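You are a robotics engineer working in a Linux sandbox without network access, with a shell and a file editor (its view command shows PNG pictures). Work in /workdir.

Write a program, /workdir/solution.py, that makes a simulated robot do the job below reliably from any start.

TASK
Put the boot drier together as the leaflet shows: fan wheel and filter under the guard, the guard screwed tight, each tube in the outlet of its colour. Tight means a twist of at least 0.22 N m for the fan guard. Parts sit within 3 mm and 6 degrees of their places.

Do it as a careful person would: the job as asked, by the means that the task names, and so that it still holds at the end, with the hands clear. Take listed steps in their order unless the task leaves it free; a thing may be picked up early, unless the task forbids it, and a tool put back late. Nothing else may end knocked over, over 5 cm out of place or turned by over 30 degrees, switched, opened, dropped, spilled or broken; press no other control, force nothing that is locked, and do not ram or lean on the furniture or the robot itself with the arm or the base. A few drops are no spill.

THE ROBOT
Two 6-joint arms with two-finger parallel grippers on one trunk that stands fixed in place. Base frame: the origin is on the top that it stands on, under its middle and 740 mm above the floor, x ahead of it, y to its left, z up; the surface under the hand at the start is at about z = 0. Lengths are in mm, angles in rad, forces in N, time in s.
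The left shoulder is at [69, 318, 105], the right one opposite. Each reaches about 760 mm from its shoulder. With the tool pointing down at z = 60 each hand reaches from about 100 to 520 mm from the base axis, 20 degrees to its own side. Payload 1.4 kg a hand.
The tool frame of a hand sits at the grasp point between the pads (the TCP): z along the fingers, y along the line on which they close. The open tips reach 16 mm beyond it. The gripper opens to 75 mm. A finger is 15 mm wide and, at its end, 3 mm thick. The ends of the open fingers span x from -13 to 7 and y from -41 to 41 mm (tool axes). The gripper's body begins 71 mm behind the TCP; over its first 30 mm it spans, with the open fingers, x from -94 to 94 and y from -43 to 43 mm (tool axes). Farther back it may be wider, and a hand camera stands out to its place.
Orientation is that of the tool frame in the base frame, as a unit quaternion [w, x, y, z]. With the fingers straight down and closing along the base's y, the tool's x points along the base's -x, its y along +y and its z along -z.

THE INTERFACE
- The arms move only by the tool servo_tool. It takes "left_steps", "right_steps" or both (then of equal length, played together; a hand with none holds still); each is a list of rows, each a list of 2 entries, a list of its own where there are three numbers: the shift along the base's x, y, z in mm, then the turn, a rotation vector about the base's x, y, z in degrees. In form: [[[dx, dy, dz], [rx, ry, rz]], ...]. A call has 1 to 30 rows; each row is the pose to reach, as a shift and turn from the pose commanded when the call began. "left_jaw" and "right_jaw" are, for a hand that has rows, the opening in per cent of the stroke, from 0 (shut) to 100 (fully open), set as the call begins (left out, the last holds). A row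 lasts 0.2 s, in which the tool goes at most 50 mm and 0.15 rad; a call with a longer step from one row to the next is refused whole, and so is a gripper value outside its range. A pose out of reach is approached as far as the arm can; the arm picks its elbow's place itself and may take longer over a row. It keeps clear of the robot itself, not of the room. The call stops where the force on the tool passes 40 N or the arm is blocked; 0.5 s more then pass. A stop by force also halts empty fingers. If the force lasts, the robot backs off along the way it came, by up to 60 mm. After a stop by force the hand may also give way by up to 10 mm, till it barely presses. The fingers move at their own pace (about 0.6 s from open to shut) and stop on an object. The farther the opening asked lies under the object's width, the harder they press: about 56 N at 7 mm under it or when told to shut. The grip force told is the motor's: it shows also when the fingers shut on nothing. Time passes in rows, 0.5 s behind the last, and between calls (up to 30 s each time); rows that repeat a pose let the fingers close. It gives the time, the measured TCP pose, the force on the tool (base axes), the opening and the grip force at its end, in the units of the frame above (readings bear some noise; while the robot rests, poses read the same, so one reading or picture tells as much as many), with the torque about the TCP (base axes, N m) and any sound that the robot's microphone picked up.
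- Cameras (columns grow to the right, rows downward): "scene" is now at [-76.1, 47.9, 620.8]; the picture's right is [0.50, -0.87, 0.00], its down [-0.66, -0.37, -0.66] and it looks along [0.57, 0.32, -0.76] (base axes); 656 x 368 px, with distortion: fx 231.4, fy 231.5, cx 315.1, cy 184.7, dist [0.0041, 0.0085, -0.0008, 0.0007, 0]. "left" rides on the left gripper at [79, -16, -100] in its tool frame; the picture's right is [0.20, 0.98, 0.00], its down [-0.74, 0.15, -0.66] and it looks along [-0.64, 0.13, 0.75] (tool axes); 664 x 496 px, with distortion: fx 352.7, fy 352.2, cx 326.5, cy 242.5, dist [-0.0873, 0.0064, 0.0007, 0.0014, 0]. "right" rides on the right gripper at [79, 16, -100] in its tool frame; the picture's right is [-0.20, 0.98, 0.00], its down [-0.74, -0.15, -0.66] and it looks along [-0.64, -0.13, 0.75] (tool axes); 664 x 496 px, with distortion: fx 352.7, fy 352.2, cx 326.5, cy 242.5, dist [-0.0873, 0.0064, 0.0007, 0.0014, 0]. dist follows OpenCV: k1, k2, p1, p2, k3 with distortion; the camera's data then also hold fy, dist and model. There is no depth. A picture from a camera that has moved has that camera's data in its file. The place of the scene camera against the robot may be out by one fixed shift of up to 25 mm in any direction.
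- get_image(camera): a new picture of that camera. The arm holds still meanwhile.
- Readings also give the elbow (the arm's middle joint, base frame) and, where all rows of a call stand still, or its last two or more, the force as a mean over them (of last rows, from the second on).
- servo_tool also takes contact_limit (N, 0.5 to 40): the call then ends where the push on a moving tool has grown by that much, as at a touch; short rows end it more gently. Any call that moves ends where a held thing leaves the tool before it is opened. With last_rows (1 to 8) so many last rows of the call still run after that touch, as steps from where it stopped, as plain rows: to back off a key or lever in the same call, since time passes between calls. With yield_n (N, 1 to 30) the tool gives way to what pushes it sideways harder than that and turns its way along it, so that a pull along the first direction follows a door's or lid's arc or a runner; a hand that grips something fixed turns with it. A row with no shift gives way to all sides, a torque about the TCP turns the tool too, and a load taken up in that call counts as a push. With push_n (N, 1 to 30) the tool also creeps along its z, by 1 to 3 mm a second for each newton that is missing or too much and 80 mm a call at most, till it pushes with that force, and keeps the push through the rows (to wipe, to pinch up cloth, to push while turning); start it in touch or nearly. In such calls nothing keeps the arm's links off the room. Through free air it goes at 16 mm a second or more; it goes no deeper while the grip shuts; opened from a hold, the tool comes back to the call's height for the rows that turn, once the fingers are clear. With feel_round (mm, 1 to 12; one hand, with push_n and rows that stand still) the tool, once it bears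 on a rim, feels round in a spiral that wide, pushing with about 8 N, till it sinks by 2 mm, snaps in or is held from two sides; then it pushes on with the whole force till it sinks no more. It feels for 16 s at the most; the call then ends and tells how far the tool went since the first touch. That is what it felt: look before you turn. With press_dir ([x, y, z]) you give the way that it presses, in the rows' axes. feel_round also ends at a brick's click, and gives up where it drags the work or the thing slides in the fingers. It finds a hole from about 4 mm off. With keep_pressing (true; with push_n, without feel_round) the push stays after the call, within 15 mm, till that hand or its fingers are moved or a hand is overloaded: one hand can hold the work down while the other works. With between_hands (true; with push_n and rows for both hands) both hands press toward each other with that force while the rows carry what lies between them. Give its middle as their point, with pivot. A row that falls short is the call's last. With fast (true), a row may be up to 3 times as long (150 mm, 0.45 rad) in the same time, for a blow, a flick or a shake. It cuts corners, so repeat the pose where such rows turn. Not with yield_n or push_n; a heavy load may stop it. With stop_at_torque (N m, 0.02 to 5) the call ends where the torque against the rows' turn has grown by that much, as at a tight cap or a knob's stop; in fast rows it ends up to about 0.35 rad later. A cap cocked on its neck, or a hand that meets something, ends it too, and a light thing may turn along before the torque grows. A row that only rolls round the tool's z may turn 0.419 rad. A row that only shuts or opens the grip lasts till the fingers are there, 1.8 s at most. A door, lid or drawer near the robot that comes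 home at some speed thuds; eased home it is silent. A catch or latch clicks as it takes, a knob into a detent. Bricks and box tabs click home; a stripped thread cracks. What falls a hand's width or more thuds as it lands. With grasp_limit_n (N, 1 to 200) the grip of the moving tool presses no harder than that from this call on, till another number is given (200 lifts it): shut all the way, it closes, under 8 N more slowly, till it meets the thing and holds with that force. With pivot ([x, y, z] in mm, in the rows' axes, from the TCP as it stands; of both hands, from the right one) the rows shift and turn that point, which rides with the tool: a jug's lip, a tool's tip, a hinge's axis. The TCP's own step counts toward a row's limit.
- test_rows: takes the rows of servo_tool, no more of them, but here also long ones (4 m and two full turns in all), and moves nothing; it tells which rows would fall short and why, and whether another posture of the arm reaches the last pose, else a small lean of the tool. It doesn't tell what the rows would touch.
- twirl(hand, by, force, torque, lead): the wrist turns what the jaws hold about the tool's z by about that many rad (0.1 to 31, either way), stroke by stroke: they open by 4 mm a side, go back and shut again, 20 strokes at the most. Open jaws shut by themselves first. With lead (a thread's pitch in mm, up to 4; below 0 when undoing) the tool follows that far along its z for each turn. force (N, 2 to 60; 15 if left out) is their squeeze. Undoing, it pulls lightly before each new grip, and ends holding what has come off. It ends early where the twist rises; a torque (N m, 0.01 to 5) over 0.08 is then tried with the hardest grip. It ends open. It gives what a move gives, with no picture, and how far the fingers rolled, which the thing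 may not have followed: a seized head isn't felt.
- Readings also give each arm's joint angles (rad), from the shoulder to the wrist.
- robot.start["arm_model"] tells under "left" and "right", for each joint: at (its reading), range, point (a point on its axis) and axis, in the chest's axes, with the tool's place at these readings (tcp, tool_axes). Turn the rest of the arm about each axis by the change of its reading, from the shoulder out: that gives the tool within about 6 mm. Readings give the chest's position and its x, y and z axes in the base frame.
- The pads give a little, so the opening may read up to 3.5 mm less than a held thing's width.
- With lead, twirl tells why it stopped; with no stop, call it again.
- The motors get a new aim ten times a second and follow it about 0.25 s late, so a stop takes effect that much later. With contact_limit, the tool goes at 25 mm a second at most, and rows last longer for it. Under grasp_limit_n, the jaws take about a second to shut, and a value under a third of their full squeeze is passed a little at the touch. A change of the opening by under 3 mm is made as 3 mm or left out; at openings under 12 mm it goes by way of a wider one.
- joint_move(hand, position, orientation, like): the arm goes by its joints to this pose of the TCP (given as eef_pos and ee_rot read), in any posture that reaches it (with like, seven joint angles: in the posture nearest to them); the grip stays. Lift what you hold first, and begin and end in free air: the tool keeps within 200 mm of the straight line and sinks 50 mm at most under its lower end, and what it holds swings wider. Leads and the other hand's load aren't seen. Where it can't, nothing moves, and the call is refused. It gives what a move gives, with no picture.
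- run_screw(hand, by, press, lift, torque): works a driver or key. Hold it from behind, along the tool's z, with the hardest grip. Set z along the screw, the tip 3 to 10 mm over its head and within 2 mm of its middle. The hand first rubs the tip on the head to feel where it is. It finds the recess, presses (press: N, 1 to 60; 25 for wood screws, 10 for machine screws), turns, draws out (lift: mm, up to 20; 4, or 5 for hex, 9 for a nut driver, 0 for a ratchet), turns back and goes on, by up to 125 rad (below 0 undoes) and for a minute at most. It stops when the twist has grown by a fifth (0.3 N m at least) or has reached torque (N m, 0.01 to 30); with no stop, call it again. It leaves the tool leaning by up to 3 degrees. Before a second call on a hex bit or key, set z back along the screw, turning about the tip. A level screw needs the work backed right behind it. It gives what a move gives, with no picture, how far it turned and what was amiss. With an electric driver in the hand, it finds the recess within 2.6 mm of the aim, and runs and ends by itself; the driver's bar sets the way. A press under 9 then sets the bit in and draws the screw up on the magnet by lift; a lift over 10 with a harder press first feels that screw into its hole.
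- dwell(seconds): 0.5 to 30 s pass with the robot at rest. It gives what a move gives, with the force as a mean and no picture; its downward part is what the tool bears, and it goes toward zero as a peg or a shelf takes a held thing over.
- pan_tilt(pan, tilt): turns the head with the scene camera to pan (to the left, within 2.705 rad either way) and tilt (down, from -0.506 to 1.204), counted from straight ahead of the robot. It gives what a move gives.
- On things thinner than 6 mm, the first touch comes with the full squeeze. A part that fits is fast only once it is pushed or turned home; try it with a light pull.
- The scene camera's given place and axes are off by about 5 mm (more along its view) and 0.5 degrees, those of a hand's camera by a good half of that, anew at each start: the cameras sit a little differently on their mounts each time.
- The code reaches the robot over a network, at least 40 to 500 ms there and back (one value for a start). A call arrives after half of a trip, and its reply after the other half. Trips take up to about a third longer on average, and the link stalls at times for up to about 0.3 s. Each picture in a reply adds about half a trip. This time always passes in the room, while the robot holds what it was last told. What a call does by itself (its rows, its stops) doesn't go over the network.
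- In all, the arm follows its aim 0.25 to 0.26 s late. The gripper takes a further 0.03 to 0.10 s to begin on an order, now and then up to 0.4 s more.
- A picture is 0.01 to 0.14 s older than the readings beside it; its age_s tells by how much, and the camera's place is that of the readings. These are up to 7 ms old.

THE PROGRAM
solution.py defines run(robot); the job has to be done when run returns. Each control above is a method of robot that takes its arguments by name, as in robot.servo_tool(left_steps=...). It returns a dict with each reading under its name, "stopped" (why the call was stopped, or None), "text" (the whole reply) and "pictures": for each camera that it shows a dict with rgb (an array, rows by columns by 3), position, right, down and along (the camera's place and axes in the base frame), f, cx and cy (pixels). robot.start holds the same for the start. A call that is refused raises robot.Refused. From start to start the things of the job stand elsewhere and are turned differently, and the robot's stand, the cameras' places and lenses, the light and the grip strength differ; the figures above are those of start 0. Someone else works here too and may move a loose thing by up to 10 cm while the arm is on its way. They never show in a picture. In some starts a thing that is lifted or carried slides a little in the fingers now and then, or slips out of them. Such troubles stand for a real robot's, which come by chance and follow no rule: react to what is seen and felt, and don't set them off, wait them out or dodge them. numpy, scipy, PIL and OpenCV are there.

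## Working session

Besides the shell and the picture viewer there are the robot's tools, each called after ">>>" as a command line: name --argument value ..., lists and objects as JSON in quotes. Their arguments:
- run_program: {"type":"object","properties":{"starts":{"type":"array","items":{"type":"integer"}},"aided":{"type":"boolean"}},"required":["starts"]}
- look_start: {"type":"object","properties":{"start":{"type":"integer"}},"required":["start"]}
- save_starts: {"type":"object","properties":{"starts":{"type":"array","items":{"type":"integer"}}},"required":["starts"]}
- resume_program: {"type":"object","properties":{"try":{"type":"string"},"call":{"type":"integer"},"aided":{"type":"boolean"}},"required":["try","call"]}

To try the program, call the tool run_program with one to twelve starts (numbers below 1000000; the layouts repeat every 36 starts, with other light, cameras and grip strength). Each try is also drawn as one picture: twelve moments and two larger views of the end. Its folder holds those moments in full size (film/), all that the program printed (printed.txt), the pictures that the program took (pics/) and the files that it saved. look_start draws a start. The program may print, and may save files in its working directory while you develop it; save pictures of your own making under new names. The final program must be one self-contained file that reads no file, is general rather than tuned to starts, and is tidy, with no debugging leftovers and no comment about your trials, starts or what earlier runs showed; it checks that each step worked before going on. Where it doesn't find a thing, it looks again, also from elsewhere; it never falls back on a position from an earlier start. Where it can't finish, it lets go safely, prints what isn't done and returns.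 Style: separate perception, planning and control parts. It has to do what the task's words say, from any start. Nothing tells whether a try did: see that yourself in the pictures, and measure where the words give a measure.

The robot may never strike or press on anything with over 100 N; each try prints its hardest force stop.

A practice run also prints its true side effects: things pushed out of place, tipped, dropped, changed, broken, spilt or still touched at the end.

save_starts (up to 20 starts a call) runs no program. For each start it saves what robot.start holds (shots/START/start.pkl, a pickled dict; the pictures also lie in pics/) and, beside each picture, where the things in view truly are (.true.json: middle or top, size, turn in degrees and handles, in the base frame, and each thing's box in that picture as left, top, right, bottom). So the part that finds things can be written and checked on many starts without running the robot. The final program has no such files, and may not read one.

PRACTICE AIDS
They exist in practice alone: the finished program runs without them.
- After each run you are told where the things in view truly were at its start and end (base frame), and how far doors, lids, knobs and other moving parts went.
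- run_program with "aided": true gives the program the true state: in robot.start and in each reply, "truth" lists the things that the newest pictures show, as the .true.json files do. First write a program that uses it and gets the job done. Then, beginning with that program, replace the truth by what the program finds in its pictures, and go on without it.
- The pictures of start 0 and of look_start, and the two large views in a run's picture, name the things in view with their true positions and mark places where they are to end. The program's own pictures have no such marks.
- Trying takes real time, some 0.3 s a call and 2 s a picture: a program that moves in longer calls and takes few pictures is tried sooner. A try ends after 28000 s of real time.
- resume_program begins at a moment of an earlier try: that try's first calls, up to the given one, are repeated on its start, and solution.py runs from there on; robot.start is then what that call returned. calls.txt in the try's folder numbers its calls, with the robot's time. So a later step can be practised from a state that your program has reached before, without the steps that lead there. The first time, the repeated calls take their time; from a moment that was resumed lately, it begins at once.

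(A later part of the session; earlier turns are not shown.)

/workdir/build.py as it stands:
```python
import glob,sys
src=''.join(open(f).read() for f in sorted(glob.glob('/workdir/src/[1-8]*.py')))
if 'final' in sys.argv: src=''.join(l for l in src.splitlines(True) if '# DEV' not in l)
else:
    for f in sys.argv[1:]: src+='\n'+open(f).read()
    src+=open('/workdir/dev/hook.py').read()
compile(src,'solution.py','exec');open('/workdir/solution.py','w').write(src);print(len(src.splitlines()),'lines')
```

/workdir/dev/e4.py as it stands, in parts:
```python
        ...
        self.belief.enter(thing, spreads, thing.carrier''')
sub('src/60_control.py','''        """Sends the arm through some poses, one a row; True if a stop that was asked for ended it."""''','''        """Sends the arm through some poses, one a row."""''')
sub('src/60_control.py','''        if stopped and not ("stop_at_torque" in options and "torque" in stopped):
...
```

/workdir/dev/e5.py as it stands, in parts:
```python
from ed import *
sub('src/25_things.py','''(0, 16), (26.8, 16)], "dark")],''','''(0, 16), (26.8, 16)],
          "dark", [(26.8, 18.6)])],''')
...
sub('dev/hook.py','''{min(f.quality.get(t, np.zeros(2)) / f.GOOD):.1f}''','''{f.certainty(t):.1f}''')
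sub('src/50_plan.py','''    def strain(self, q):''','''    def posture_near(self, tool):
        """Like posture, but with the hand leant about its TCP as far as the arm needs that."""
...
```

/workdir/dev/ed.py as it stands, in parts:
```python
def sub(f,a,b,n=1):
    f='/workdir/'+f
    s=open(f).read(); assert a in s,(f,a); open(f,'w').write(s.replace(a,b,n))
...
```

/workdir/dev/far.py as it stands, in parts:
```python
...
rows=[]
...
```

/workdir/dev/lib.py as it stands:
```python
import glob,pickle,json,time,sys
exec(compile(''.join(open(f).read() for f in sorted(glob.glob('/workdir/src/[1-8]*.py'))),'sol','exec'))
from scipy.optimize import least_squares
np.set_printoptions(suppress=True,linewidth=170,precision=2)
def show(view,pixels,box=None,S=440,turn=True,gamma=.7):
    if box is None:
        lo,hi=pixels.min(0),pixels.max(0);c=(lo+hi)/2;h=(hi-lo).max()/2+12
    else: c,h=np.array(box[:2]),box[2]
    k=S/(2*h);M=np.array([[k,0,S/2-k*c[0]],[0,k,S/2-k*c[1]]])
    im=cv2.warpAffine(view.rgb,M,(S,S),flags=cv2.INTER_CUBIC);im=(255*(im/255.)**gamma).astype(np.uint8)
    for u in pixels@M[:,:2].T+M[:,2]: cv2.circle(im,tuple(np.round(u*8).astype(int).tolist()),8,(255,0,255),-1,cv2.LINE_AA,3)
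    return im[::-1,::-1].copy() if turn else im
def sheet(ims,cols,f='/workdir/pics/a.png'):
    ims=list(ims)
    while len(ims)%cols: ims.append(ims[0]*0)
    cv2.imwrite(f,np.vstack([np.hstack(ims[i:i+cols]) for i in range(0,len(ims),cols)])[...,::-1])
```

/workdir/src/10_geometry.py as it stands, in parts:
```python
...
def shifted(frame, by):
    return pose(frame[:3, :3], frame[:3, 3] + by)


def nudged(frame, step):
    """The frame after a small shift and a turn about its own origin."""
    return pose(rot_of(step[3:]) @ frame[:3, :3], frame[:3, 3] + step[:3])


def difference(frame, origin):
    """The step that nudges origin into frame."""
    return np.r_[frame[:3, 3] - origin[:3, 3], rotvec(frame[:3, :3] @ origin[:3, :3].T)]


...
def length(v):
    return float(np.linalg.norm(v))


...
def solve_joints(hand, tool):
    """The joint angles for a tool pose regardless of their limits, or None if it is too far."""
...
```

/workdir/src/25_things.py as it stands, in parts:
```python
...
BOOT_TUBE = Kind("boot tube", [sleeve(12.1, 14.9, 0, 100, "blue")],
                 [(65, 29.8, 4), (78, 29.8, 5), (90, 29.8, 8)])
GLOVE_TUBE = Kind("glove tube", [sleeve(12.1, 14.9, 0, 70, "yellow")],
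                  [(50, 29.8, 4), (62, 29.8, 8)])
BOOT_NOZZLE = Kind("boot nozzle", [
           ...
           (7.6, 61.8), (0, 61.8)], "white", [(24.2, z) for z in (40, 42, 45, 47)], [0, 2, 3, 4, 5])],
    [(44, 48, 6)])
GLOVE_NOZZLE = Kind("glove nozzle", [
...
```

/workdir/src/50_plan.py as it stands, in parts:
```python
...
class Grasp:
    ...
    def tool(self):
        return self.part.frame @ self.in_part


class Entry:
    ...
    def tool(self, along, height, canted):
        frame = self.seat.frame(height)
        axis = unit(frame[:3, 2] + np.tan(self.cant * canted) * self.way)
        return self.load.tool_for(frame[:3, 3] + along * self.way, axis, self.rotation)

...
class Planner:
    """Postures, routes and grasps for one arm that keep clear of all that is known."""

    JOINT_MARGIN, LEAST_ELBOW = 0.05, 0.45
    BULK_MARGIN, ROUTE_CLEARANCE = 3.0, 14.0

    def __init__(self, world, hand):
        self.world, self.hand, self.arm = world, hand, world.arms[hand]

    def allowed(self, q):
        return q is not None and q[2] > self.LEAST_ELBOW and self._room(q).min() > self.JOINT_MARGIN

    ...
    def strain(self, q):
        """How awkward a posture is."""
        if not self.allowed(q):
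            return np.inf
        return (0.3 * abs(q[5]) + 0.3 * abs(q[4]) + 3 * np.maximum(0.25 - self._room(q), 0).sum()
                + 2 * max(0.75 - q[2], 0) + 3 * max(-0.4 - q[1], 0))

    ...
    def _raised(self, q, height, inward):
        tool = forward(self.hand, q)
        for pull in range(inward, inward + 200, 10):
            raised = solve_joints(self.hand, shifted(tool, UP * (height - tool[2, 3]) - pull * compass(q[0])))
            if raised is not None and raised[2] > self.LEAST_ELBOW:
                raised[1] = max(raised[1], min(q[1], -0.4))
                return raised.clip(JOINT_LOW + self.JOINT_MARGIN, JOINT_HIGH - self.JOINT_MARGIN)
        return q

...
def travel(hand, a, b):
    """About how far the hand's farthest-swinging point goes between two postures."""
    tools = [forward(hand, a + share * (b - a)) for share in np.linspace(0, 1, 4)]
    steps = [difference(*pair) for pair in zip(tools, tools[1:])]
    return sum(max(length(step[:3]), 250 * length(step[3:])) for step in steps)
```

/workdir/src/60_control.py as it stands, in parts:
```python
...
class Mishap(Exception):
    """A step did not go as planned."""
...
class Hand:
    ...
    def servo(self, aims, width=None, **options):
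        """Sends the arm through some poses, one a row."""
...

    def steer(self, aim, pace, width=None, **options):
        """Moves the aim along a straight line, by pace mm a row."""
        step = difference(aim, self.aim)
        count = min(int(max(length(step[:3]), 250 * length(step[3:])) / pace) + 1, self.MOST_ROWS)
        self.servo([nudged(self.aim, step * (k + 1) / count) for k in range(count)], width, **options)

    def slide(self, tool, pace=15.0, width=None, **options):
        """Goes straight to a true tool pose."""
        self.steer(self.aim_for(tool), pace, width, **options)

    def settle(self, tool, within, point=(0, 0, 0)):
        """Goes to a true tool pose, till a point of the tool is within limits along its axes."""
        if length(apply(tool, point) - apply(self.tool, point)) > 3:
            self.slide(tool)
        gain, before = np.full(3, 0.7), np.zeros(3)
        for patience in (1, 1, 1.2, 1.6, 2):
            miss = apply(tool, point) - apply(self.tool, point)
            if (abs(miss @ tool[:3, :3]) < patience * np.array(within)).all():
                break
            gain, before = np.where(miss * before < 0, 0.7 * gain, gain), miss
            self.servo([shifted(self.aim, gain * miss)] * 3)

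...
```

```bash
cd /workdir && cat src/40_world.py; cat dev/far.py dev/plan_t.py
```

```text
# ======================================================================================
# Perception: what is known about the room
# ======================================================================================


class HeadError:
    """How far the scene camera is off its told pose."""

    def __init__(self):
        self.step = np.zeros(6)

    @staticmethod
    def prior():
        return independent(np.repeat([14.0, 0.7 * DEG], 3))

    def nudge(self, step):
        self.step += step


class Load:
    """A thing in the hand; in_tool is its pose in the tool's frame."""

    def __init__(self, thing, in_tool, width):
        self.thing, self.in_tool, self.as_taken, self.width = thing, in_tool, in_tool, width
        self.measured = True

    @property
    def foot(self):
        return self.in_tool[:3, 3]

    def tool_for(self, foot, axis, rotation):
        """The tool pose nearest to a rotation that gives the load this foot and axis."""
        rot = turn_between(rotation @ self.in_tool[:3, 2], axis) @ rotation
        return pose(rot, foot - rot @ self.foot)


class World:
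    """The things and the arms, as the pictures so far have shown them."""

    WANTED = (BASE, LEAFLET, TUBE_BOARD, NOZZLE_HOLDER, WHEEL, FILTER, POT, POT, GUARD)
    ON_CARRIER = np.array([0.7, 0.7, 0.3, 1.2 * DEG, 1.2 * DEG, 0])
    LOOSE = np.array([3, 3, 0.5, 1.5 * DEG, 1.5 * DEG, 6 * DEG])
    ASKEW = np.array([8, 8, 8, 15 * DEG, 15 * DEG, 15 * DEG])
    SIGHT = 430.0

    def __init__(self, arms, postures):
        self.arms, self.postures = arms, postures
        self.things, self.load = [], None
        self.seen_closely, self.missed, self.lost = set(), set(), set()
        self.head, self.belief = HeadError(), Belief()
        for item in (self.head, *arms.values()):
            self.belief.enter(item, item.prior())

    def all_of(self, kind):
        return [thing for thing in self.things if thing.kind is kind]

    @property
    def base(self):
        return self.all_of(BASE)[0]

    def unfound(self):
        return [kind for k, kind in enumerate(self.WANTED)
                if len(self.all_of(kind)) <= self.WANTED[:k].count(kind)]

    def family(self, thing):
        """The thing and all that it carries."""
        return [thing] + [member for other in self.things if other.carrier is thing
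                          for member in self.family(other)]

    def doubt(self, thing):
        """The margin to keep from a thing for not knowing its place well."""
        if thing in self.seen_closely:
            return 0.0
        return 10.0 if self.seen_closely else 25.0

    def arm_pieces(self, hand, width=75.0):
        arm, q = self.arms[hand], self.postures[hand]
        return link_pieces(hand, q) + hand_pieces(arm.tool(q), width, arm.mount)

    def scene_view(self, picture):
        view = View(picture)
        view.frame = nudged(view.told, self.head.step)
        for solid, frame in self.arm_pieces("left") + self.arm_pieces("right"):
            view.cover(apply(frame, solid.corners), 3)
        for solid in MOUNTINGS:
            view.cover(solid.corners, 6)
        view.balance(view.project(TABLE_POINTS))
        return view

    def hand_view(self, picture, hand, width):
        view, arm = View(picture, shaded=True), self.arms[hand]
        q = self.postures[hand] = solve_joints(hand, view.told @ inverse(arm.told_mount))
        view.frame = arm.camera(q)
        for solid, frame in gripper_pieces(arm.tool(q), width):
            view.cover(apply(frame, solid.corners), 4)
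        view.balance(view.project(TABLE_POINTS))
        return view

    def survey(self, view):
        """Enters what a scene picture shows of the things that have not been found yet."""
        view.cover_things(self.things)
        for kind in self.unfound():
            rests, near, within = turned(pose()), np.zeros(2), 900
            if kind is not BASE:
                if not self.things:
                    return
                near, within = self.base.foot, 550
            if kind is LEAFLET:
                rests = turned(pose(self.base.frame[:3, :3]), range(-24, 25, 8))
            elif kind.grips:
                rests = [pose()]
            finds = Pattern(kind, RACKED.get(kind, ())).search(view, rests, near, within)
            if finds and finds[0][0] > 0.42:
                thing = Thing(kind, finds[0][1])
                self._enter_from_scene(thing, view)
                for item, at in RACKED.get(kind, ()):
                    self.enter_on(Thing(item, thing.frame @ pose(at=at), thing), self.ON_CARRIER)
                view.cover_things(self.family(thing))

    def _enter_from_scene(self, thing, view):
        camera, pixel = view.frame, view.project(thing.middle)
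        slopes = np.diag([0, 0, 0, 0, 0, 1.0])
        for k, step in enumerate(1e-3 * np.eye(6)):
            slopes[:3, k] = (view.on_level(pixel, thing.middle[2], nudged(camera, step))
                             - view.on_level(pixel, thing.middle[2]))[0] / 1e-3
        self.things.append(thing)
        own = 8.0 if thing.kind is LEAFLET else 5.0
        self.belief.enter(thing, independent([own, own, 0.1, 0, 0, 3 * DEG]), self.head, slopes)

    def resurvey(self, view, carrier):
        """Follows the base or a rack, with all that is on it, to where a scene picture shows it."""
        family = self.family(carrier)
        pattern = Pattern(carrier.kind,
                          [(part.kind, local(carrier.frame, part.foot)) for part in family[1:]])
        rests = turned(pose(carrier.frame[:3, :3]), range(-40, 41, 10))
        for merit, frame in pattern.search(view, rests, carrier.foot, 160)[:1]:
            note("  resurvey", merit, pattern.merit(view, carrier.frame[None])[0], frame[:3, 3] - carrier.foot)  # DEV
            if merit > pattern.merit(view, carrier.frame[None])[0] + 0.2:
                move = frame @ inverse(carrier.frame)
                for thing in family:
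                    thing.frame = move @ thing.frame
        self.jolt(carrier, 8.0)

    def enter_on(self, thing, spreads):
        """Enters a thing that sits on its carrier and so shares the errors of that."""
        if thing not in self.things:
            self.things.append(thing)
        self.belief.enter(thing, independent(spreads), thing.carrier,
                          carried_along(thing.foot - thing.carrier.foot))

    def enter_loose(self, thing):
        self.lost.discard(thing)
        self.things.append(thing)
        self.belief.enter(thing, independent(self.LOOSE))

    def jolt(self, thing, shift):
        """Allows for the thing having slid on the table, with its carrier and its cargo."""
        self.belief.loosen(self.family(thing.root), np.array([shift, shift, 0, 0, 0, shift / 150]))

    def observe(self, view, hand, wary=False):
        """Corrects the arm and the things by a hand camera's picture, as Belief.update does."""
        arm, q = self.arms[hand], self.postures[hand]
        others = self.load.thing.pieces(arm.tool(q) @ self.load.in_tool) if self.load else []
        blockers = others + [piece for thing in self.things for piece in thing.pieces()]
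        expected = []
        for thing in self.things:
            if (thing.kind.tracked and length(thing.middle - view.frame[:3, 3]) < self.SIGHT
                    and Outline(view, view.frame, thing.pieces(), blockers).share
                    > (0.08 if thing.kind is BASE else 0.3)):
                expected.append(thing)
            else:
                others += thing.pieces()
        for wheel in self.all_of(WHEEL):
            if wheel in expected:
                self.belief.loosen([wheel], np.r_[0, 0, 0, 5 * DEG * abs(wheel.axis)])
        seen = self.belief.update(view, arm, q, expected, others, wary)
        if seen is not None:
            self.missed = set(expected) - set(seen)
            self.seen_closely.update(seen, (thing.carrier for thing in seen if thing.carrier))
        return seen

    def measure_load(self, view, hand):
        """Finds how the load sits in the fingers; False if the picture does not show it there."""
        load, tool = self.load, self.arms[hand].tool(self.postures[hand])
        thing, best = load.thing, 0.0
        for slack in (1, 4, 10):
            thing.frame = tool @ load.as_taken
            spreads = np.array([0.4 * slack, 0.5, 0.4 * slack, 1 * DEG, 2 * DEG * slack, 1 * DEG])
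            slopes = (carried_along(thing.foot - apply(tool, 8 * UP))
                      @ np.kron(np.eye(2), tool[:3, :3]) * spreads)
            slopes = np.c_[slopes, np.kron(np.diag([1.5, 5 * DEG]), thing.axis[:, None])]
            fit = LoadFit(view, [thing], np.pad(slopes @ slopes.T, (6, 0)))
            if fit.support > best + 0.05:
                best, load.in_tool = fit.support, inverse(tool) @ fit.frame(thing)
                if slack > 1:
                    load.as_taken = load.in_tool
            note("    slack", slack, fit.quality[thing].round(2).tolist())  # DEV
            if best > 0.9:
                break
        return best > 0

    def take_out(self, part):
        if part in self.things:
            self.things.remove(part)
        part.carrier = None

    def forget(self, part):
        """Gives up a part's place; the arm still keeps away from there till it is found."""
        self.take_out(part)
        self.seen_closely.discard(part)
        self.lost.add(part)

    def _supports(self):
        return [thing for thing in self.things if thing.kind is BASE or thing.kind in RACKED]

    def level_under(self, point):
        """The height of the table, deck or rack under a point."""
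        slabs = [thing.pieces()[0] for thing in self._supports()]
        return max((slab.corners[:, 2].max() for slab, frame in slabs
                    if slab.distance(local(frame, (*point[:2], 5))) < 0), default=0.0)

    def sightings(self, view, part):
        """Where a picture may show a forgotten part, as frames, the likeliest first."""
        if part.kind.colour != "dark":
            view.cover_things(thing for thing in self.things if thing.kind is part.kind)
        for solid, frame in self.base.pieces():
            if solid.colour == part.kind.colour:
                view.cover(apply(frame, solid.corners), 2)
        pattern, finds = Pattern(part.kind), []
        areas = [(self.level_under(thing.foot), thing.foot, thing.kind.radius)
                 for thing in self._supports()] + [(0.0, self.base.foot, 650)]
        for rest, (level, near, within) in itertools.product(part.kind.rests, areas):
            rests = turned(shifted(rest, level * UP), range(0, 360, 10 if lying(rest) else 360))
            finds += [(merit, frame) for merit, frame in pattern.search(view, rests, near, within)
                      if merit > 0.3 and self.level_under(Thing(part.kind, frame).middle) == level]
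        return [frame for _, frame in sorted(finds, key=lambda find: -find[0])]

    def seek(self, view, part):
        """Enters a forgotten part again if a hand camera's picture shows it."""
        others = [piece for thing in self.things for piece in thing.pieces()]
        fits = []
        for frame in [part.frame] + self.sightings(view, part)[:6]:
            for spreads, handicap in ((self.LOOSE, 0.0), (self.ASKEW, 0.12)):
                guess = Thing(part.kind, frame)
                fit = Fit(view, [guess], np.pad(independent(spreads), (6, 0)), others)
                edges, colour = fit.quality[guess]
                if edges - handicap > 0.55 and colour > 0.4:
                    fits.append((edges - handicap + colour / 2, fit.frame(guess)))
                note("    guess", frame[:3, 3], frame[:3, 2], fit.quality[guess].round(2).tolist())  # DEV
        if fits:
            part.frame = max(fits, key=lambda entry: entry[0])[1]
            self.enter_loose(part)
        return bool(fits)


def squared_up(in_tool):
    """A round thing's pose in the tool's frame once the pads have shut on it."""
    axis = in_tool[:3, 2]
    return pose(turn_between(axis, unit(axis * [1, 0, 1])) @ in_tool[:3, :3], in_tool[:3, 3] * [1, 0, 1])


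TABLE_POINTS = np.array(list(itertools.product(range(0, 620, 12), range(-520, 520, 12), [0.0])))


from lib import *
class R: pass
import lib;lib.note=lambda *a:None
KS={k.name:k for k in (BOOT_TUBE,GLOVE_TUBE,BOOT_NOZZLE,GLOVE_NOZZLE)}
rows=[]
for s in range(36):
    tr=[t for f in glob.glob(f'../shots/{s}/pics/*.true.json') for t in json.load(open(f))['things']]
    for d in glob.glob('../runs/02[0-9]_start*/log.pkl'):
        if int(d.split('start')[1].split('/')[0])%36==s: tr+=[t for _,_,r in pickle.load(open(d,'rb'))[:14] for t in r.get('truth',[])]
    T={t['name']:t for t in tr};h='right' if s in(4,6,7,12,25,27,30,32,21,34) else 'left'
    for nm,k in(('tube board',TUBE_BOARD),('nozzle holder',NOZZLE_HOLDER)):
        if nm in T:
            f=pose(rot_z(T[nm]['yaw']*DEG),T[nm]['centre'][:2]+[0]);rows.append((max(length((apply(f,at)-arm_foot(h))[:2]) for _,at in RACKED[k]),s,h,k,f))
        else: print('no',nm,s,end='; ')
rows.sort(key=lambda r:-r[0]);print([(r[1],round(r[0])) for r in rows[:30]])
for dist,s,h,k,f in [r for r in rows if r[3] is TUBE_BOARD][:4]+[r for r in rows if r[3] is NOZZLE_HOLDER][:3]:
    r=R();r.start=pickle.load(open(f'../shots/{s}/start.pkl','rb'));A=Assembly(r);w=A.world;P=Planner(w,h);out=[]
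    base=Thing(BASE,Pattern(BASE).search(A.fitter.first_view,turned(pose()),np.zeros(2),900)[0][1])
    for seed in range(8):
        w.arms[h].errors=np.random.default_rng(seed).multivariate_normal(np.zeros(30),ArmModel(h,pose()).prior())
        rack=Thing(k,f);ps=[Thing(i,f@pose(at=at),rack) for i,at in RACKED[k]];w.things=[base,rack]+ps;w.seen_closely=set(w.things);o=''
        for p in sorted(ps,key=lambda p:(p.kind.name[0]=='b',length(p.foot-arm_foot(h)))):
            at=(GLOVE_OUTLETS_AT if p.kind.name[0]=='g' else BOOT_OUTLETS_AT)[0];z=DECK if k is TUBE_BOARD else DECK+(54 if p.kind.name[0]=='g' else 84)
            g=P.grasp(p,Seat(p.kind,base,at,z+20,z+20,z,8*DEG));w.things.remove(p);o+='X' if g is None else str(min(9,int(g.cost)))
        out.append(o)
    print(s,k.name,round(dist),*out)
from lib import *
class R: pass
def note(*a): pass
import lib;lib.note=note
for s in eval(sys.argv[1]):
    t0=time.time();r=R();r.start=pickle.load(open(f'../shots/{s}/start.pkl','rb'))
    A=Assembly(r);w=A.world;w.arms[A.fitter.hand.name].errors=np.random.default_rng(s+int(sys.argv[2])).multivariate_normal(np.zeros(30),A.fitter.hand.arm.prior());w.survey(w.scene_view(r.start['pictures']['scene']))
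    tr=[t for f in glob.glob(f'../shots/{s}/pics/*.true.json') for t in json.load(open(f))['things']]
    g=[t for t in tr if t['name']=='air filter'][0];sh=np.r_[g['centre'][:2]-w.all_of(FILTER)[0].foot[:2],0]
    for t in w.things:
        t.frame=shifted(t.frame,sh)
        if t.kind is not LEAFLET: w.seen_closely.add(t)
    lf=[(w.all_of(LEAFLET)[0].foot[:2]-t['centre'][:2]).round() for t in tr if t['name']=='leaflet'][:1]
    h=min(HANDS,key=lambda h:length(w.base.foot-arm_foot(h)));P=Planner(w,h);base=w.base
    seats=[Seat(WHEEL, base, WELL_AT, WELL_TOP,SHAFT_TOP, DECK,0),Seat(FILTER, base, WELL_AT, WELL_TOP,WELL_TOP, WELL_TOP - 4,3*DEG),Seat(GUARD, base, WELL_AT, WELL_TOP + 8,WELL_TOP + 8, WELL_TOP - 4,-3*DEG)]+[Seat(POT, base, at, SOCKET_TOP,SOCKET_TOP, DECK,8*DEG) for at in SOCKETS_AT]+[Seat(GLOVE_TUBE, base, at, OUTLET_TOP,OUTLET_TOP, DECK,8*DEG) for at in GLOVE_OUTLETS_AT]+[Seat(BOOT_TUBE, base, at, OUTLET_TOP,OUTLET_TOP, DECK,8*DEG) for at in BOOT_OUTLETS_AT]
    out=[]
    for seat in seats:
        ps=[p for p in w.all_of(seat.kind) if p not in w.family(base)]
        if not ps: out.append('?');continue
        gs=[g for g in (P.grasp(p,seat) for p in ps) if g]
        if not gs: out.append(seat.kind.name+' NONE');p=ps[0]
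        else:
            g=min(gs,key=lambda g:g.cost);p=g.part;pre=P.posture_near(backed_off(g.tool,40))
            w.things.remove(p);e=P.entry(seat,Load(p,inverse(g.in_part),g.width));w.things.append(p)
            flag=('' if pre is not None and P.clearance(pre,opening_for(g.width))>0 else '!')+('E' if e is None else 'c' if e.cant!=seat.cant else '')
            if g.cost>3 or flag: out.append(f"{seat.kind.name[:7]}:{np.arctan2(g.in_part[2,0]*-1,-g.in_part[2,2])/DEG:.0f}/{g.cost:.1f}"+flag)
        v0=P.viewpoint(p.middle,220,0,15*DEG,20)
        p.frame,p.carrier=seat.frame(seat.home),seat.host
        if v0 is None: out.append('V0'+seat.kind.name)
        if P.viewpoint(p.middle,185,0,5*DEG,12) is None: out.append('V1'+seat.kind.name)
        if seat.kind in(GLOVE_TUBE,BOOT_TUBE): seats.append(Seat(GLOVE_NOZZLE if seat.kind is GLOVE_TUBE else BOOT_NOZZLE,p,(0,0),seat.kind.height,seat.kind.height,seat.kind.height-16,8*DEG,3))
    print(s,h[0],f'{time.time()-t0:.0f}s',*lf,' '.join(out))
```

```bash
cd /workdir && time python dev/replay.py 023_start121 330 336 350 354
```

```text
calls 355 mishaps {'ped in row 18 (left hand): the force on the to': 1, 'glove tube stays on the rim': 1, 'ped in row 2 (left hand): the force on the too': 2, 'ped in row 4 (left hand): the force on the too': 1}
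real	0m35.557s
user	0m42.642s
sys	0m1.021s
```

View /workdir/pics/a.png

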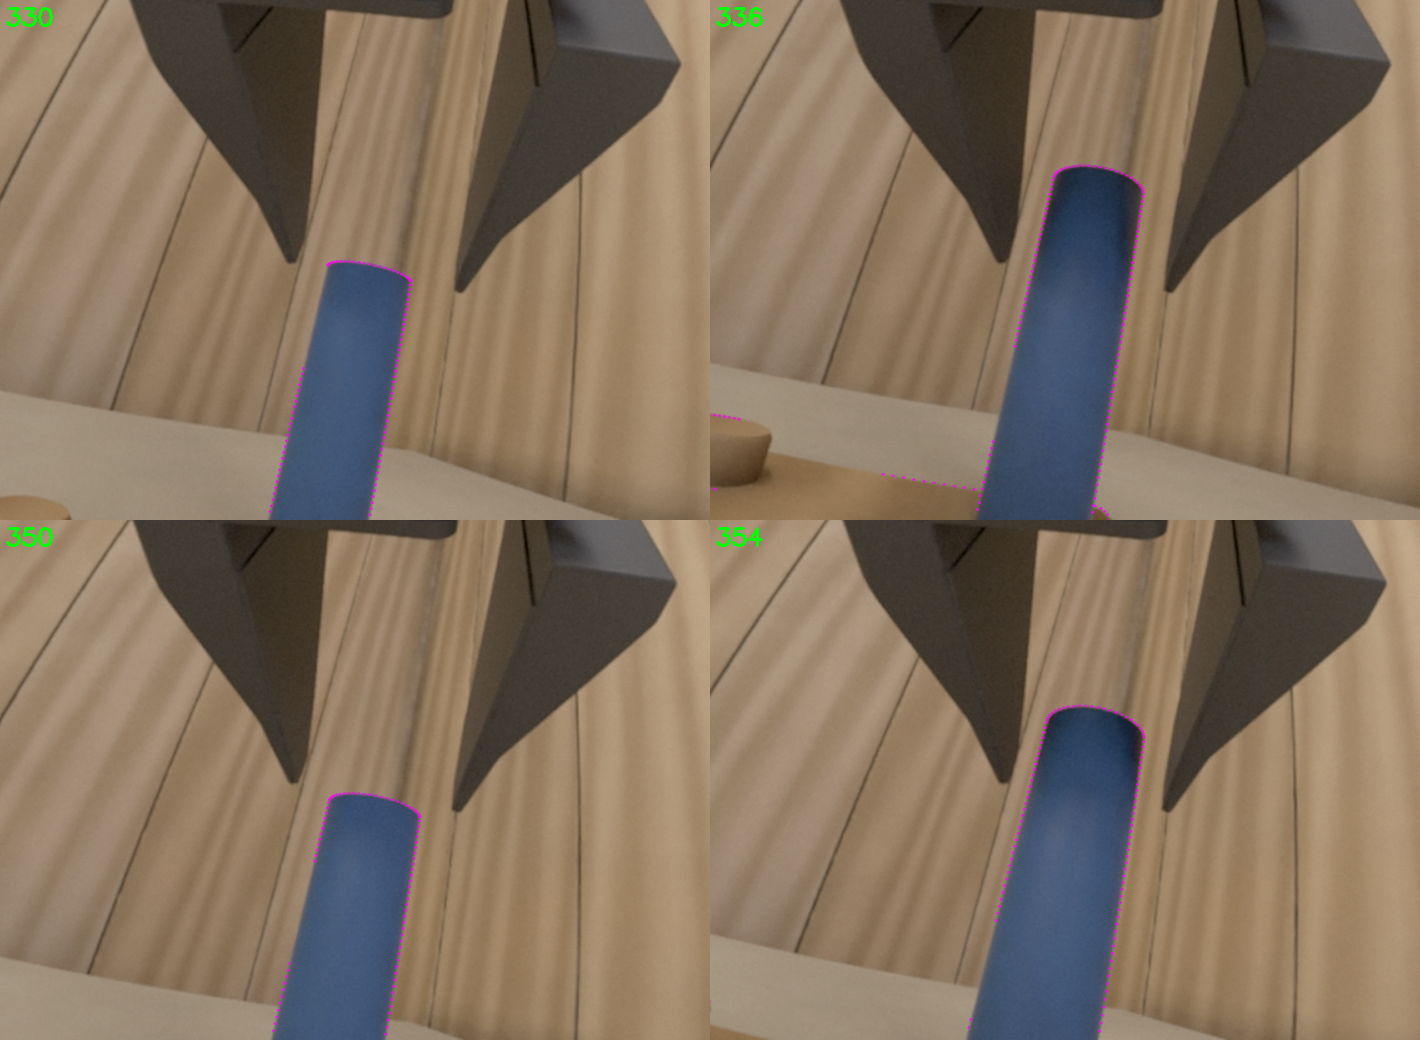

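```bash
cd /workdir && cat src/35_track.py
```

```text
# ======================================================================================
# Perception: fitting the models to a hand camera's picture
# ======================================================================================


def painted_pixels(view, camera, pieces, blockers):
    """The pixels at which the solids should show their colour."""
    eye, points = camera[:3, 3], []
    for solid, frame in pieces:
        facing = (solid.skin_normals * unit(local(frame, eye) - solid.skin)).sum(1) > 0.25
        points.append(apply(frame, solid.skin[facing & solid.painted]))
    points = np.vstack(points)
    points = thinned(points[view.shows(view.project(points, camera))], 90)
    return view.project(points[unhidden(points, eye, blockers)], camera)


def thinned(rows, most):
    if len(rows) <= most:
        return rows
    return rows[np.sort(np.random.default_rng(0).choice(len(rows), most, replace=False))]


def colour_groups(thing):
    """The solids of a thing that are sought together, as lists of pieces."""
    pieces = thing.pieces()
    if thing.kind is BASE:
        return [[piece] for piece in pieces if piece[0].colour in HUES]
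    return [pieces]


class Fit:
    """Fits a camera's pose and the poses of some things to one picture.

    The unknowns are six steps for the camera and six for each thing; prior is their covariance.
    seen lists the things that show where the fit puts them, and support tells how well.
    """

    EDGE_CONTRAST = 0.035

    def __init__(self, view, things, prior, others=()):
        self.view, self.things, self.prior, self.others = view, things, prior, list(others)
        self.pull = np.zeros(len(prior))
        self.information = np.zeros_like(prior)
        self.quality = {}
        self.seen = self._run()
        self.support = sum(self.quality[thing][0] for thing in self.seen)

    @property
    def steps(self):
        return (self.prior @ self.pull).reshape(-1, 6)

    @property
    def camera(self):
        return nudged(self.view.frame, self.steps[0])

    def frame(self, thing):
        return nudged(thing.frame, self.steps[1 + self.things.index(thing)])

    def blockers(self, without=None):
        return self.others + [piece for thing in self.things if thing is not without
                              for piece in thing.pieces(self.frame(thing))]

    def _run(self):
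        things = list(self.things)
        sightings = [sighting for thing in things for sighting in self._sightings(thing)]
        for _ in range(3):
            self.pull[:] = 0
            rough = [s for s in sightings if s[0] in things]
            for softness in (40, 16, 8, 4):
                self._solve([self._sighting_rows(*s[:3], softness) for s in rough])
            for reach in (6, 5, 4, 3, 2, 2):
                self._solve([self._edge_rows(thing, reach) for thing in things])
            self.quality.update({thing: self._quality(thing) for thing in things})
            good = [thing for thing in things if self.certainty(thing) >= 1]
            if len(good) == len(things):
                return good
            things = good
        self.pull[:], self.information[:] = 0, 0
        return []

    def certainty(self, thing):
        """1 or more if the thing shows well enough; dark things lose contour on the dark deck."""
        edges, colour = self.quality[thing]
        if thing.kind.colour == "dark":
            return min(edges / 0.4, colour / 0.4)
        return edges / (0.85 - min(colour, 0.3))

    def _slopes(self, thing, points, normals):
        """How far the points move along their picture normals with each unknown."""
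        camera, index = self.camera, 6 + 6 * self.things.index(thing)
        moved = self.view.project(points[:, None] + 0.05 * np.eye(3), camera)
        slope = ((moved - self.view.project(points, camera)[:, None]) * normals[:, None]).sum(2) / 0.05
        rows = np.zeros((len(points), len(self.prior)))
        rows[:, :6] = -np.c_[slope, np.cross(points - camera[:3, 3], slope)]
        rows[:, index:index + 6] = np.c_[slope, np.cross(points - self.frame(thing)[:3, 3], slope)]
        return rows

    def _sightings(self, thing):
        """Where the thing shows roughly, as (thing, point on it, pixel)."""
        if thing.kind is WHEEL:
            spins = [thing.frame @ pose(rot_z(angle * DEG)) for angle in range(0, 60, 10)]
            thing.frame = max(spins, key=lambda frame: self._slide(thing, thing.pieces(frame))[0])
        slides = [self._slide(thing, pieces) for pieces in colour_groups(thing)]
        return [(thing, local(thing.frame, point), pixel) for merit, point, pixel in slides if merit]

    def _slide(self, thing, pieces):
        """Slides an outline over the picture: (merit, its middle, pixel where that fits best)."""
        view, blockers = self.view, self.blockers(without=thing) + pieces
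        outline = Outline(view, view.frame, pieces, blockers)
        inner = painted_pixels(view, view.frame, pieces, blockers)
        if outline.share < 0.3 or len(inner) < 5:
            return 0.0, None, None
        point = outline.points.mean(0)
        slopes = self._slopes(thing, np.array([point, point]), np.eye(2))
        doubt = slopes @ self.prior @ slopes.T + np.eye(2)
        reach = np.clip(3.2 * np.sqrt(np.diag(doubt)), 3, 90)
        xs, ys = (np.arange(-r, r + 0.1, max(1.0, r / 30)) for r in reach)
        shifts = np.stack(np.meshgrid(xs, ys), -1).reshape(-1, 1, 2)
        edge = thinned(np.c_[outline.pixels, outline.normals], 120)
        colour = sample(view.likeness(pieces[0][0].colour), inner + shifts).mean(1)
        merit = (view.edginess(edge[:, :2] + shifts, edge[:, 2:]).mean(1) + colour
                 - 0.015 * (shifts @ np.linalg.inv(doubt) * shifts).sum((1, 2)))
        best = merit.argmax()
        return merit[best] * (colour[best] > 0.3), point, view.project(point) + shifts[best, 0]

    def _sighting_rows(self, thing, point, pixel, softness):
        point = apply(self.frame(thing), point)
        miss = pixel - self.view.project(point, self.camera)
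        weight = 1 / (1 + (miss @ miss) / softness ** 2) / 2.0 ** 2
        return self._slopes(thing, np.array([point, point]), np.eye(2)), miss, np.full(2, weight)

    def _edge_rows(self, thing, reach):
        outline = Outline(self.view, self.camera, thing.pieces(self.frame(thing)), self.blockers())
        count = len(outline.points)
        if count < 8:
            return np.zeros((0, len(self.prior))), np.zeros(0), np.zeros(0)
        miss, contrast = self.view.edges_near(outline.pixels, outline.normals, reach)
        worth = min(1.0, (80 if thing.kind is BASE else 30) / count) / 0.6 ** 2
        weight = worth * ramp(contrast - self.EDGE_CONTRAST, 0.04) / (1 + (3 * miss / reach) ** 2)
        return self._slopes(thing, outline.points, outline.normals), miss, weight

    def _solve(self, blocks):
        self.information[:] = 0
        drive = np.zeros(len(self.prior))
        for rows, miss, weight in blocks:
            self.information += rows.T @ (rows * weight[:, None])
            drive += rows.T @ (weight * miss)
        self.pull = np.linalg.solve(self.information @ self.prior + np.eye(len(drive)),
                                    drive + self.information @ self.steps.ravel())

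    def _quality(self, thing):
        """The shares of the thing's contour and of its colour that the picture shows."""
        view, camera, blockers = self.view, self.camera, self.blockers()
        pieces = thing.pieces(self.frame(thing))
        outline = Outline(view, camera, pieces, blockers)
        if len(outline.points) < 12:
            return np.zeros(2)
        miss, contrast = view.edges_near(outline.pixels, outline.normals, 2.5)
        edges = np.mean((abs(miss) < 1.2) & (contrast > self.EDGE_CONTRAST))
        colours = []
        for solid, frame in pieces if thing.kind is BASE else pieces[:1]:
            inner = painted_pixels(view, camera, [(solid, frame)], blockers) if solid.colour else []
            if len(inner) >= 3:
                colours.append(sample(view.likeness(solid.colour), inner[None]).mean())
        return np.array([edges, np.mean(colours or [0])])


class LoadFit(Fit):
    """Fits a thing that is known to be in the fingers, where deep shade may hide its colour."""

    def certainty(self, thing):
        return max(super().certainty(thing), self.quality[thing][0] / 0.55)


class Belief:
    """One covariance over the errors of the arms, of the scene camera and of the things."""

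    def __init__(self):
        self.slots, self.covariance = {}, np.zeros((0, 0))

    def enter(self, item, prior, source=None, slopes=None):
        """Starts an item afresh; with slopes, it also shares the errors of source."""
        if item not in self.slots:
            self.slots[item] = len(self.covariance) + np.arange(len(prior))
            self.covariance = np.pad(self.covariance, (0, len(prior)))
        slot, mapping = self.slots[item], np.eye(len(self.covariance))
        mapping[slot] = 0
        if source is not None:
            mapping[np.ix_(slot, self.slots[source])] = slopes
        self.covariance = mapping @ self.covariance @ mapping.T
        self.covariance[np.ix_(slot, slot)] += prior

    def loosen(self, things, spreads):
        """Allows for the things having moved, as one body, about the first one."""
        slopes = np.zeros((len(self.covariance), 6))
        for thing in things:
            slopes[self.slots[thing]] = carried_along(thing.foot - things[0].foot) * spreads
        self.covariance += slopes @ slopes.T

    def update(self, view, arm, q, things, others, wary):
        """Corrects everything by a hand camera's picture; returns the things seen in it.

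        If wary, a picture that is far from what was expected is left out, and None returned.
        """
        self._forget_leftover(arm, q)
        view.frame = arm.camera(q)
        mapping = np.zeros((6 + 6 * len(things), len(self.covariance)))
        mapping[:6, self.slots[arm]] = arm.slopes(q, arm.mount)
        for k, thing in enumerate(things):
            mapping[6 + 6 * k:12 + 6 * k, self.slots[thing]] = np.eye(6)
        fit = Fit(view, things, mapping @ self.covariance @ mapping.T, others)
        if any(edges < 0.7 for edges, _ in fit.quality.values()):
            wider, slot = self.covariance.copy(), self.slots[arm][arm.LEFTOVER]
            wider[slot, slot] += (4 * arm.SPREAD[arm.LEFTOVER]) ** 2
            freer = Fit(view, things, mapping @ wider @ mapping.T, others)
            better = freer.support > fit.support + 0.2
            if better or not fit.seen: note("    freer", wary, fit.support, freer.support)  # DEV
            if wary and (better or not fit.seen):
                return None
            if better:
                fit, self.covariance = freer, wider
        shared = self.covariance @ mapping.T
        gain = np.linalg.solve(fit.information @ fit.prior + np.eye(len(mapping)), fit.information)
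        self.covariance -= shared @ (gain + gain.T) / 2 @ shared.T
        steps = shared @ fit.pull
        for item, slot in self.slots.items():
            item.nudge(steps[slot])
        view.frame = arm.camera(q)
        view.fit = fit  # DEV
        return fit.seen

    def _forget_leftover(self, arm, q):
        kept = np.exp(-length(q - arm.last_posture) / 1.0 - 0.03)
        slot, arm.last_posture = self.slots[arm][arm.LEFTOVER], q
        arm.errors[arm.LEFTOVER] *= kept
        self.covariance[slot] *= kept
        self.covariance[:, slot] *= kept
        self.covariance[slot, slot] += (1 - kept ** 2) * arm.SPREAD[arm.LEFTOVER] ** 2


def independent(spreads):
    """The covariance of errors that have nothing in common."""
    return np.diag(np.square(spreads))


def carried_along(lever):
    """How a point at this lever follows the small steps of the body that it is on."""
    slopes = np.eye(6)
    slopes[:3, 3:] = np.cross(np.eye(3), lever).T
    return slopes


def find_camera_mount(views, told_mount, width):
    """Where a hand camera truly sits on its gripper, from the fingertips in its pictures."""
    pieces = finger_pieces(FINGERTIPS, pose(), width)

    def contour(mount):
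        outline = Outline(views[0], mount, pieces, [])
        keep = outline.points[:, 2] > -14
        return outline.points[keep], outline.pixels[keep], outline.normals[keep]

    points, _, normals = contour(told_mount)
    shifts = np.array(list(itertools.product(np.arange(-8, 8.1, 0.6), repeat=3)))
    pixels = views[0].project(points - shifts[:, None], told_mount)
    merit = sum(view.edginess(pixels, normals).mean(1) for view in views)
    mount = shifted(told_mount, shifts[merit.argmax()])
    for reach in (4, 3, 3, 2, 2):
        points, pixels, normals = contour(mount)
        moved = views[0].project(points[:, None] - 0.05 * np.eye(3), mount)
        slopes = np.tile(((moved - pixels[:, None]) * normals[:, None]).sum(2) / 0.05, (len(views), 1))
        miss, contrast = np.hstack([view.edges_near(pixels, normals, reach) for view in views])
        weight = (contrast > 0.1) / (1 + (4 * miss / reach) ** 2)
        mount = shifted(mount, np.linalg.solve(slopes.T @ (slopes * weight[:, None]) + 0.05 * np.eye(3),
                                               slopes.T @ (weight * miss)))
    return mount
```

```bash
cd /workdir && cp -r src src_023 && cat dev/ed.py && cd dev && cat > /tmp/e.py <<'E'
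from ed import *
sub('50_plan.py',"+ 2 * max(0.75 - q[2], 0) +","+ 20 * max(self.EASY_ELBOW - q[2], 0) ** 2 +")
sub('50_plan.py',"JOINT_MARGIN, LEAST_ELBOW = 0.05, 0.45","JOINT_MARGIN, LEAST_ELBOW, EASY_ELBOW = 0.05, 0.45, 0.9")
sub('50_plan.py',"raised[2] > self.LEAST_ELBOW:","raised[2] > min(q[2] - 0.02, self.EASY_ELBOW):")
sub('50_plan.py','''    """About how far the hand's farthest-swinging point goes between two postures."""
''','''    """About how far the hand's farthest-swinging point goes between two postures.

    A nearly straight elbow counts for more, since its haste would read as a force on the tool.
    """
''')
sub('50_plan.py',"    return sum(max(length(step[:3]), 250 * length(step[3:])) for step in steps)","""    return max(sum(max(length(step[:3]), 250 * length(step[3:])) for step in steps),
               200 * abs(b[2] - a[2]) / min(a[2], b[2], 1) ** 3)""")
sub('60_control.py','''        step = difference(aim, self.aim)
        count = min(int(max(length(step[:3]), 250 * length(step[3:])) / pace) + 1, self.MOST_ROWS)
        self.servo([nudged(self.aim, step * (k + 1) / count) for k in range(count)], width, **options)
''','''        ends = [solve_joints(self.name, tool) for tool in (self.aim, aim)]
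        if any(q is None for q in ends):
            raise Mishap("a pose is out of reach")
        count = min(int(travel(self.name, *ends) / pace) + 1, self.MOST_ROWS - rest)
        step = difference(aim, self.aim) / count
        self.servo([nudged(self.aim, step * (k + 1)) for k in range(count)] + [aim] * rest, **options)
''')
sub('60_control.py','def steer(self, aim, pace, width=None, **options):','def steer(self, aim, pace, rest=0, **options):')
sub('60_control.py','by pace mm a row."""','by pace mm a row, and rests for some rows."""')
sub('60_control.py','def slide(self, tool, pace=15.0, width=None, **options):','def slide(self, tool, pace=15.0, **options):')
sub('60_control.py','pace, width, **options)','pace, **options)')
sub('60_control.py','self.servo([shifted(self.aim, gain * miss)] * 3)','self.steer(shifted(self.aim, gain * miss), 6, rest=2)')
E
PYTHONPATH=. python /tmp/e.py && cd .. && python build.py && cd dev && time python far.py
```

```text
def sub(f,a,b,n=1):
    f='/workdir/'+f
    s=open(f).read(); assert a in s,(f,a); open(f,'w').write(s.replace(a,b,n))
def between(f,a,b,new):
    f='/workdir/'+f
    s=open(f).read();i=s.index(a);j=s.index(b,i) if b else len(s);open(f,'w').write(s[:i]+new+s[j:])Traceback (most recent call last):
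  File "/tmp/e.py", line 2, in <module>
    sub('50_plan.py',"+ 2 * max(0.75 - q[2], 0) +","+ 20 * max(self.EASY_ELBOW - q[2], 0) ** 2 +")
    ~~~^^^^^^^^^^^^^^^^^^^^^^^^^^^^^^^^^^^^^^^^^^^^^^^^^^^^^^^^^^^^^^^^^^^^^^^^^^^^^^^^^^^^^^^^^^^
  File "/workdir/dev/ed.py", line 3, in sub
    s=open(f).read(); assert a in s,(f,a); open(f,'w').write(s.replace(a,b,n))
      ~~~~^^^
FileNotFoundError: [Errno 2] No such file or directory: '/workdir/50_plan.py'
```

```bash
cd /workdir/dev && sed -i "s#f='/workdir/'+f#f='/workdir/'+(f if '/' in f else 'src/'+f)#" ed.py && PYTHONPATH=. python /tmp/e.py && cd .. && python build.py && cd dev && cat lib.py | head -20 && sed -i "s/str(min(9,int(g.cost)))/str(min(9,int(10*w.arms[h].joints(g.tool)[2])))/; s/for seed in range(8):/for seed in range(9):/; s#w.arms\[h\].errors=np.random.*#w.arms[h].errors=[pickle.load(open(e,'rb'))[1] for e in sorted(glob.glob('../runs/*/errors.pkl'))][seed]#" far.py && time python far.py
```

```text
2403 lines
import glob,pickle,json,time,sys
exec(compile(''.join(open(f).read() for f in sorted(glob.glob('/workdir/src/[1-8]*.py'))),'sol','exec'))
from scipy.optimize import least_squares
np.set_printoptions(suppress=True,linewidth=170,precision=2)
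def show(view,pixels,box=None,S=440,turn=True,gamma=.7):
    if box is None:
        lo,hi=pixels.min(0),pixels.max(0);c=(lo+hi)/2;h=(hi-lo).max()/2+12
    else: c,h=np.array(box[:2]),box[2]
    k=S/(2*h);M=np.array([[k,0,S/2-k*c[0]],[0,k,S/2-k*c[1]]])
    im=cv2.warpAffine(view.rgb,M,(S,S),flags=cv2.INTER_CUBIC);im=(255*(im/255.)**gamma).astype(np.uint8)
    for u in pixels@M[:,:2].T+M[:,2]: cv2.circle(im,tuple(np.round(u*8).astype(int).tolist()),8,(255,0,255),-1,cv2.LINE_AA,3)
    return im[::-1,::-1].copy() if turn else im
def sheet(ims,cols,f='/workdir/pics/a.png'):
    ims=list(ims)
    while len(ims)%cols: ims.append(ims[0]*0)
    cv2.imwrite(f,np.vstack([np.hstack(ims[i:i+cols]) for i in range(0,len(ims),cols)])[...,::-1])
no tube board 3; no tube board 5; no tube board 9; no nozzle holder 9; no tube board 11; no nozzle holder 12; no tube board 14; no nozzle holder 16; no tube board 17; no nozzle holder 20; no nozzle holder 23; no nozzle holder 27; no tube board 28; no nozzle holder 29; no nozzle holder 30; no tube board 31; no nozzle holder 32; [(13, 751), (22, 730), (8, 726), (24, 714), (25, 699), (6, 694), (10, 692), (26, 691), (4, 679), (29, 679), (20, 662), (23, 658), (2, 653), (35, 646), (7, 631), (0, 629), (1, 622), (21, 610), (34, 607), (18, 602), (16, 601), (33, 601), (15, 599), (19, 588), (32, 494), (30, 469), (25, 458), (4, 456), (0, 445), (26, 445)]
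13 tube board 751 9999 9988 9888 9888 9888 9X9X 9797 9898 9686
22 tube board 730 9998 9999 9999 9999 9999 9888 9898 9899 9999
8 tube board 726 9999 9998 9998 9998 9999 9997 9999 9999 9998
24 tube board 714 9999 9998 9999 9999 9999 9998 9898 9999 9999
25 nozzle holder 699 9998 9999 9998 9998 9998 999X 9997 9998 9996
6 nozzle holder 694 9999 9999 9999 9999 9999 9996 9898 9999 9997
4 nozzle holder 679 9999 9999 9999 9999 9999 9997 9999 9999 9998
real	1m18.293s
user	1m22.416s
sys	0m0.679s
```

```bash
cd /workdir/dev && cat > /tmp/e.py <<'E'
from ed import *
sub('25_things.py',"(90, 29.8, 8)])","(90, 29.8, 8), (85, 29.8, 11)])")
sub('25_things.py',"(62, 29.8, 8)])","(62, 29.8, 8), (63, 29.8, 11)])")
sub('25_things.py',"[(44, 48, 6)])","[(44, 48, 6), (46, 48, 10.5)])")
E
PYTHONPATH=. python /tmp/e.py && cd .. && python build.py
```

```text
2403 lines
```

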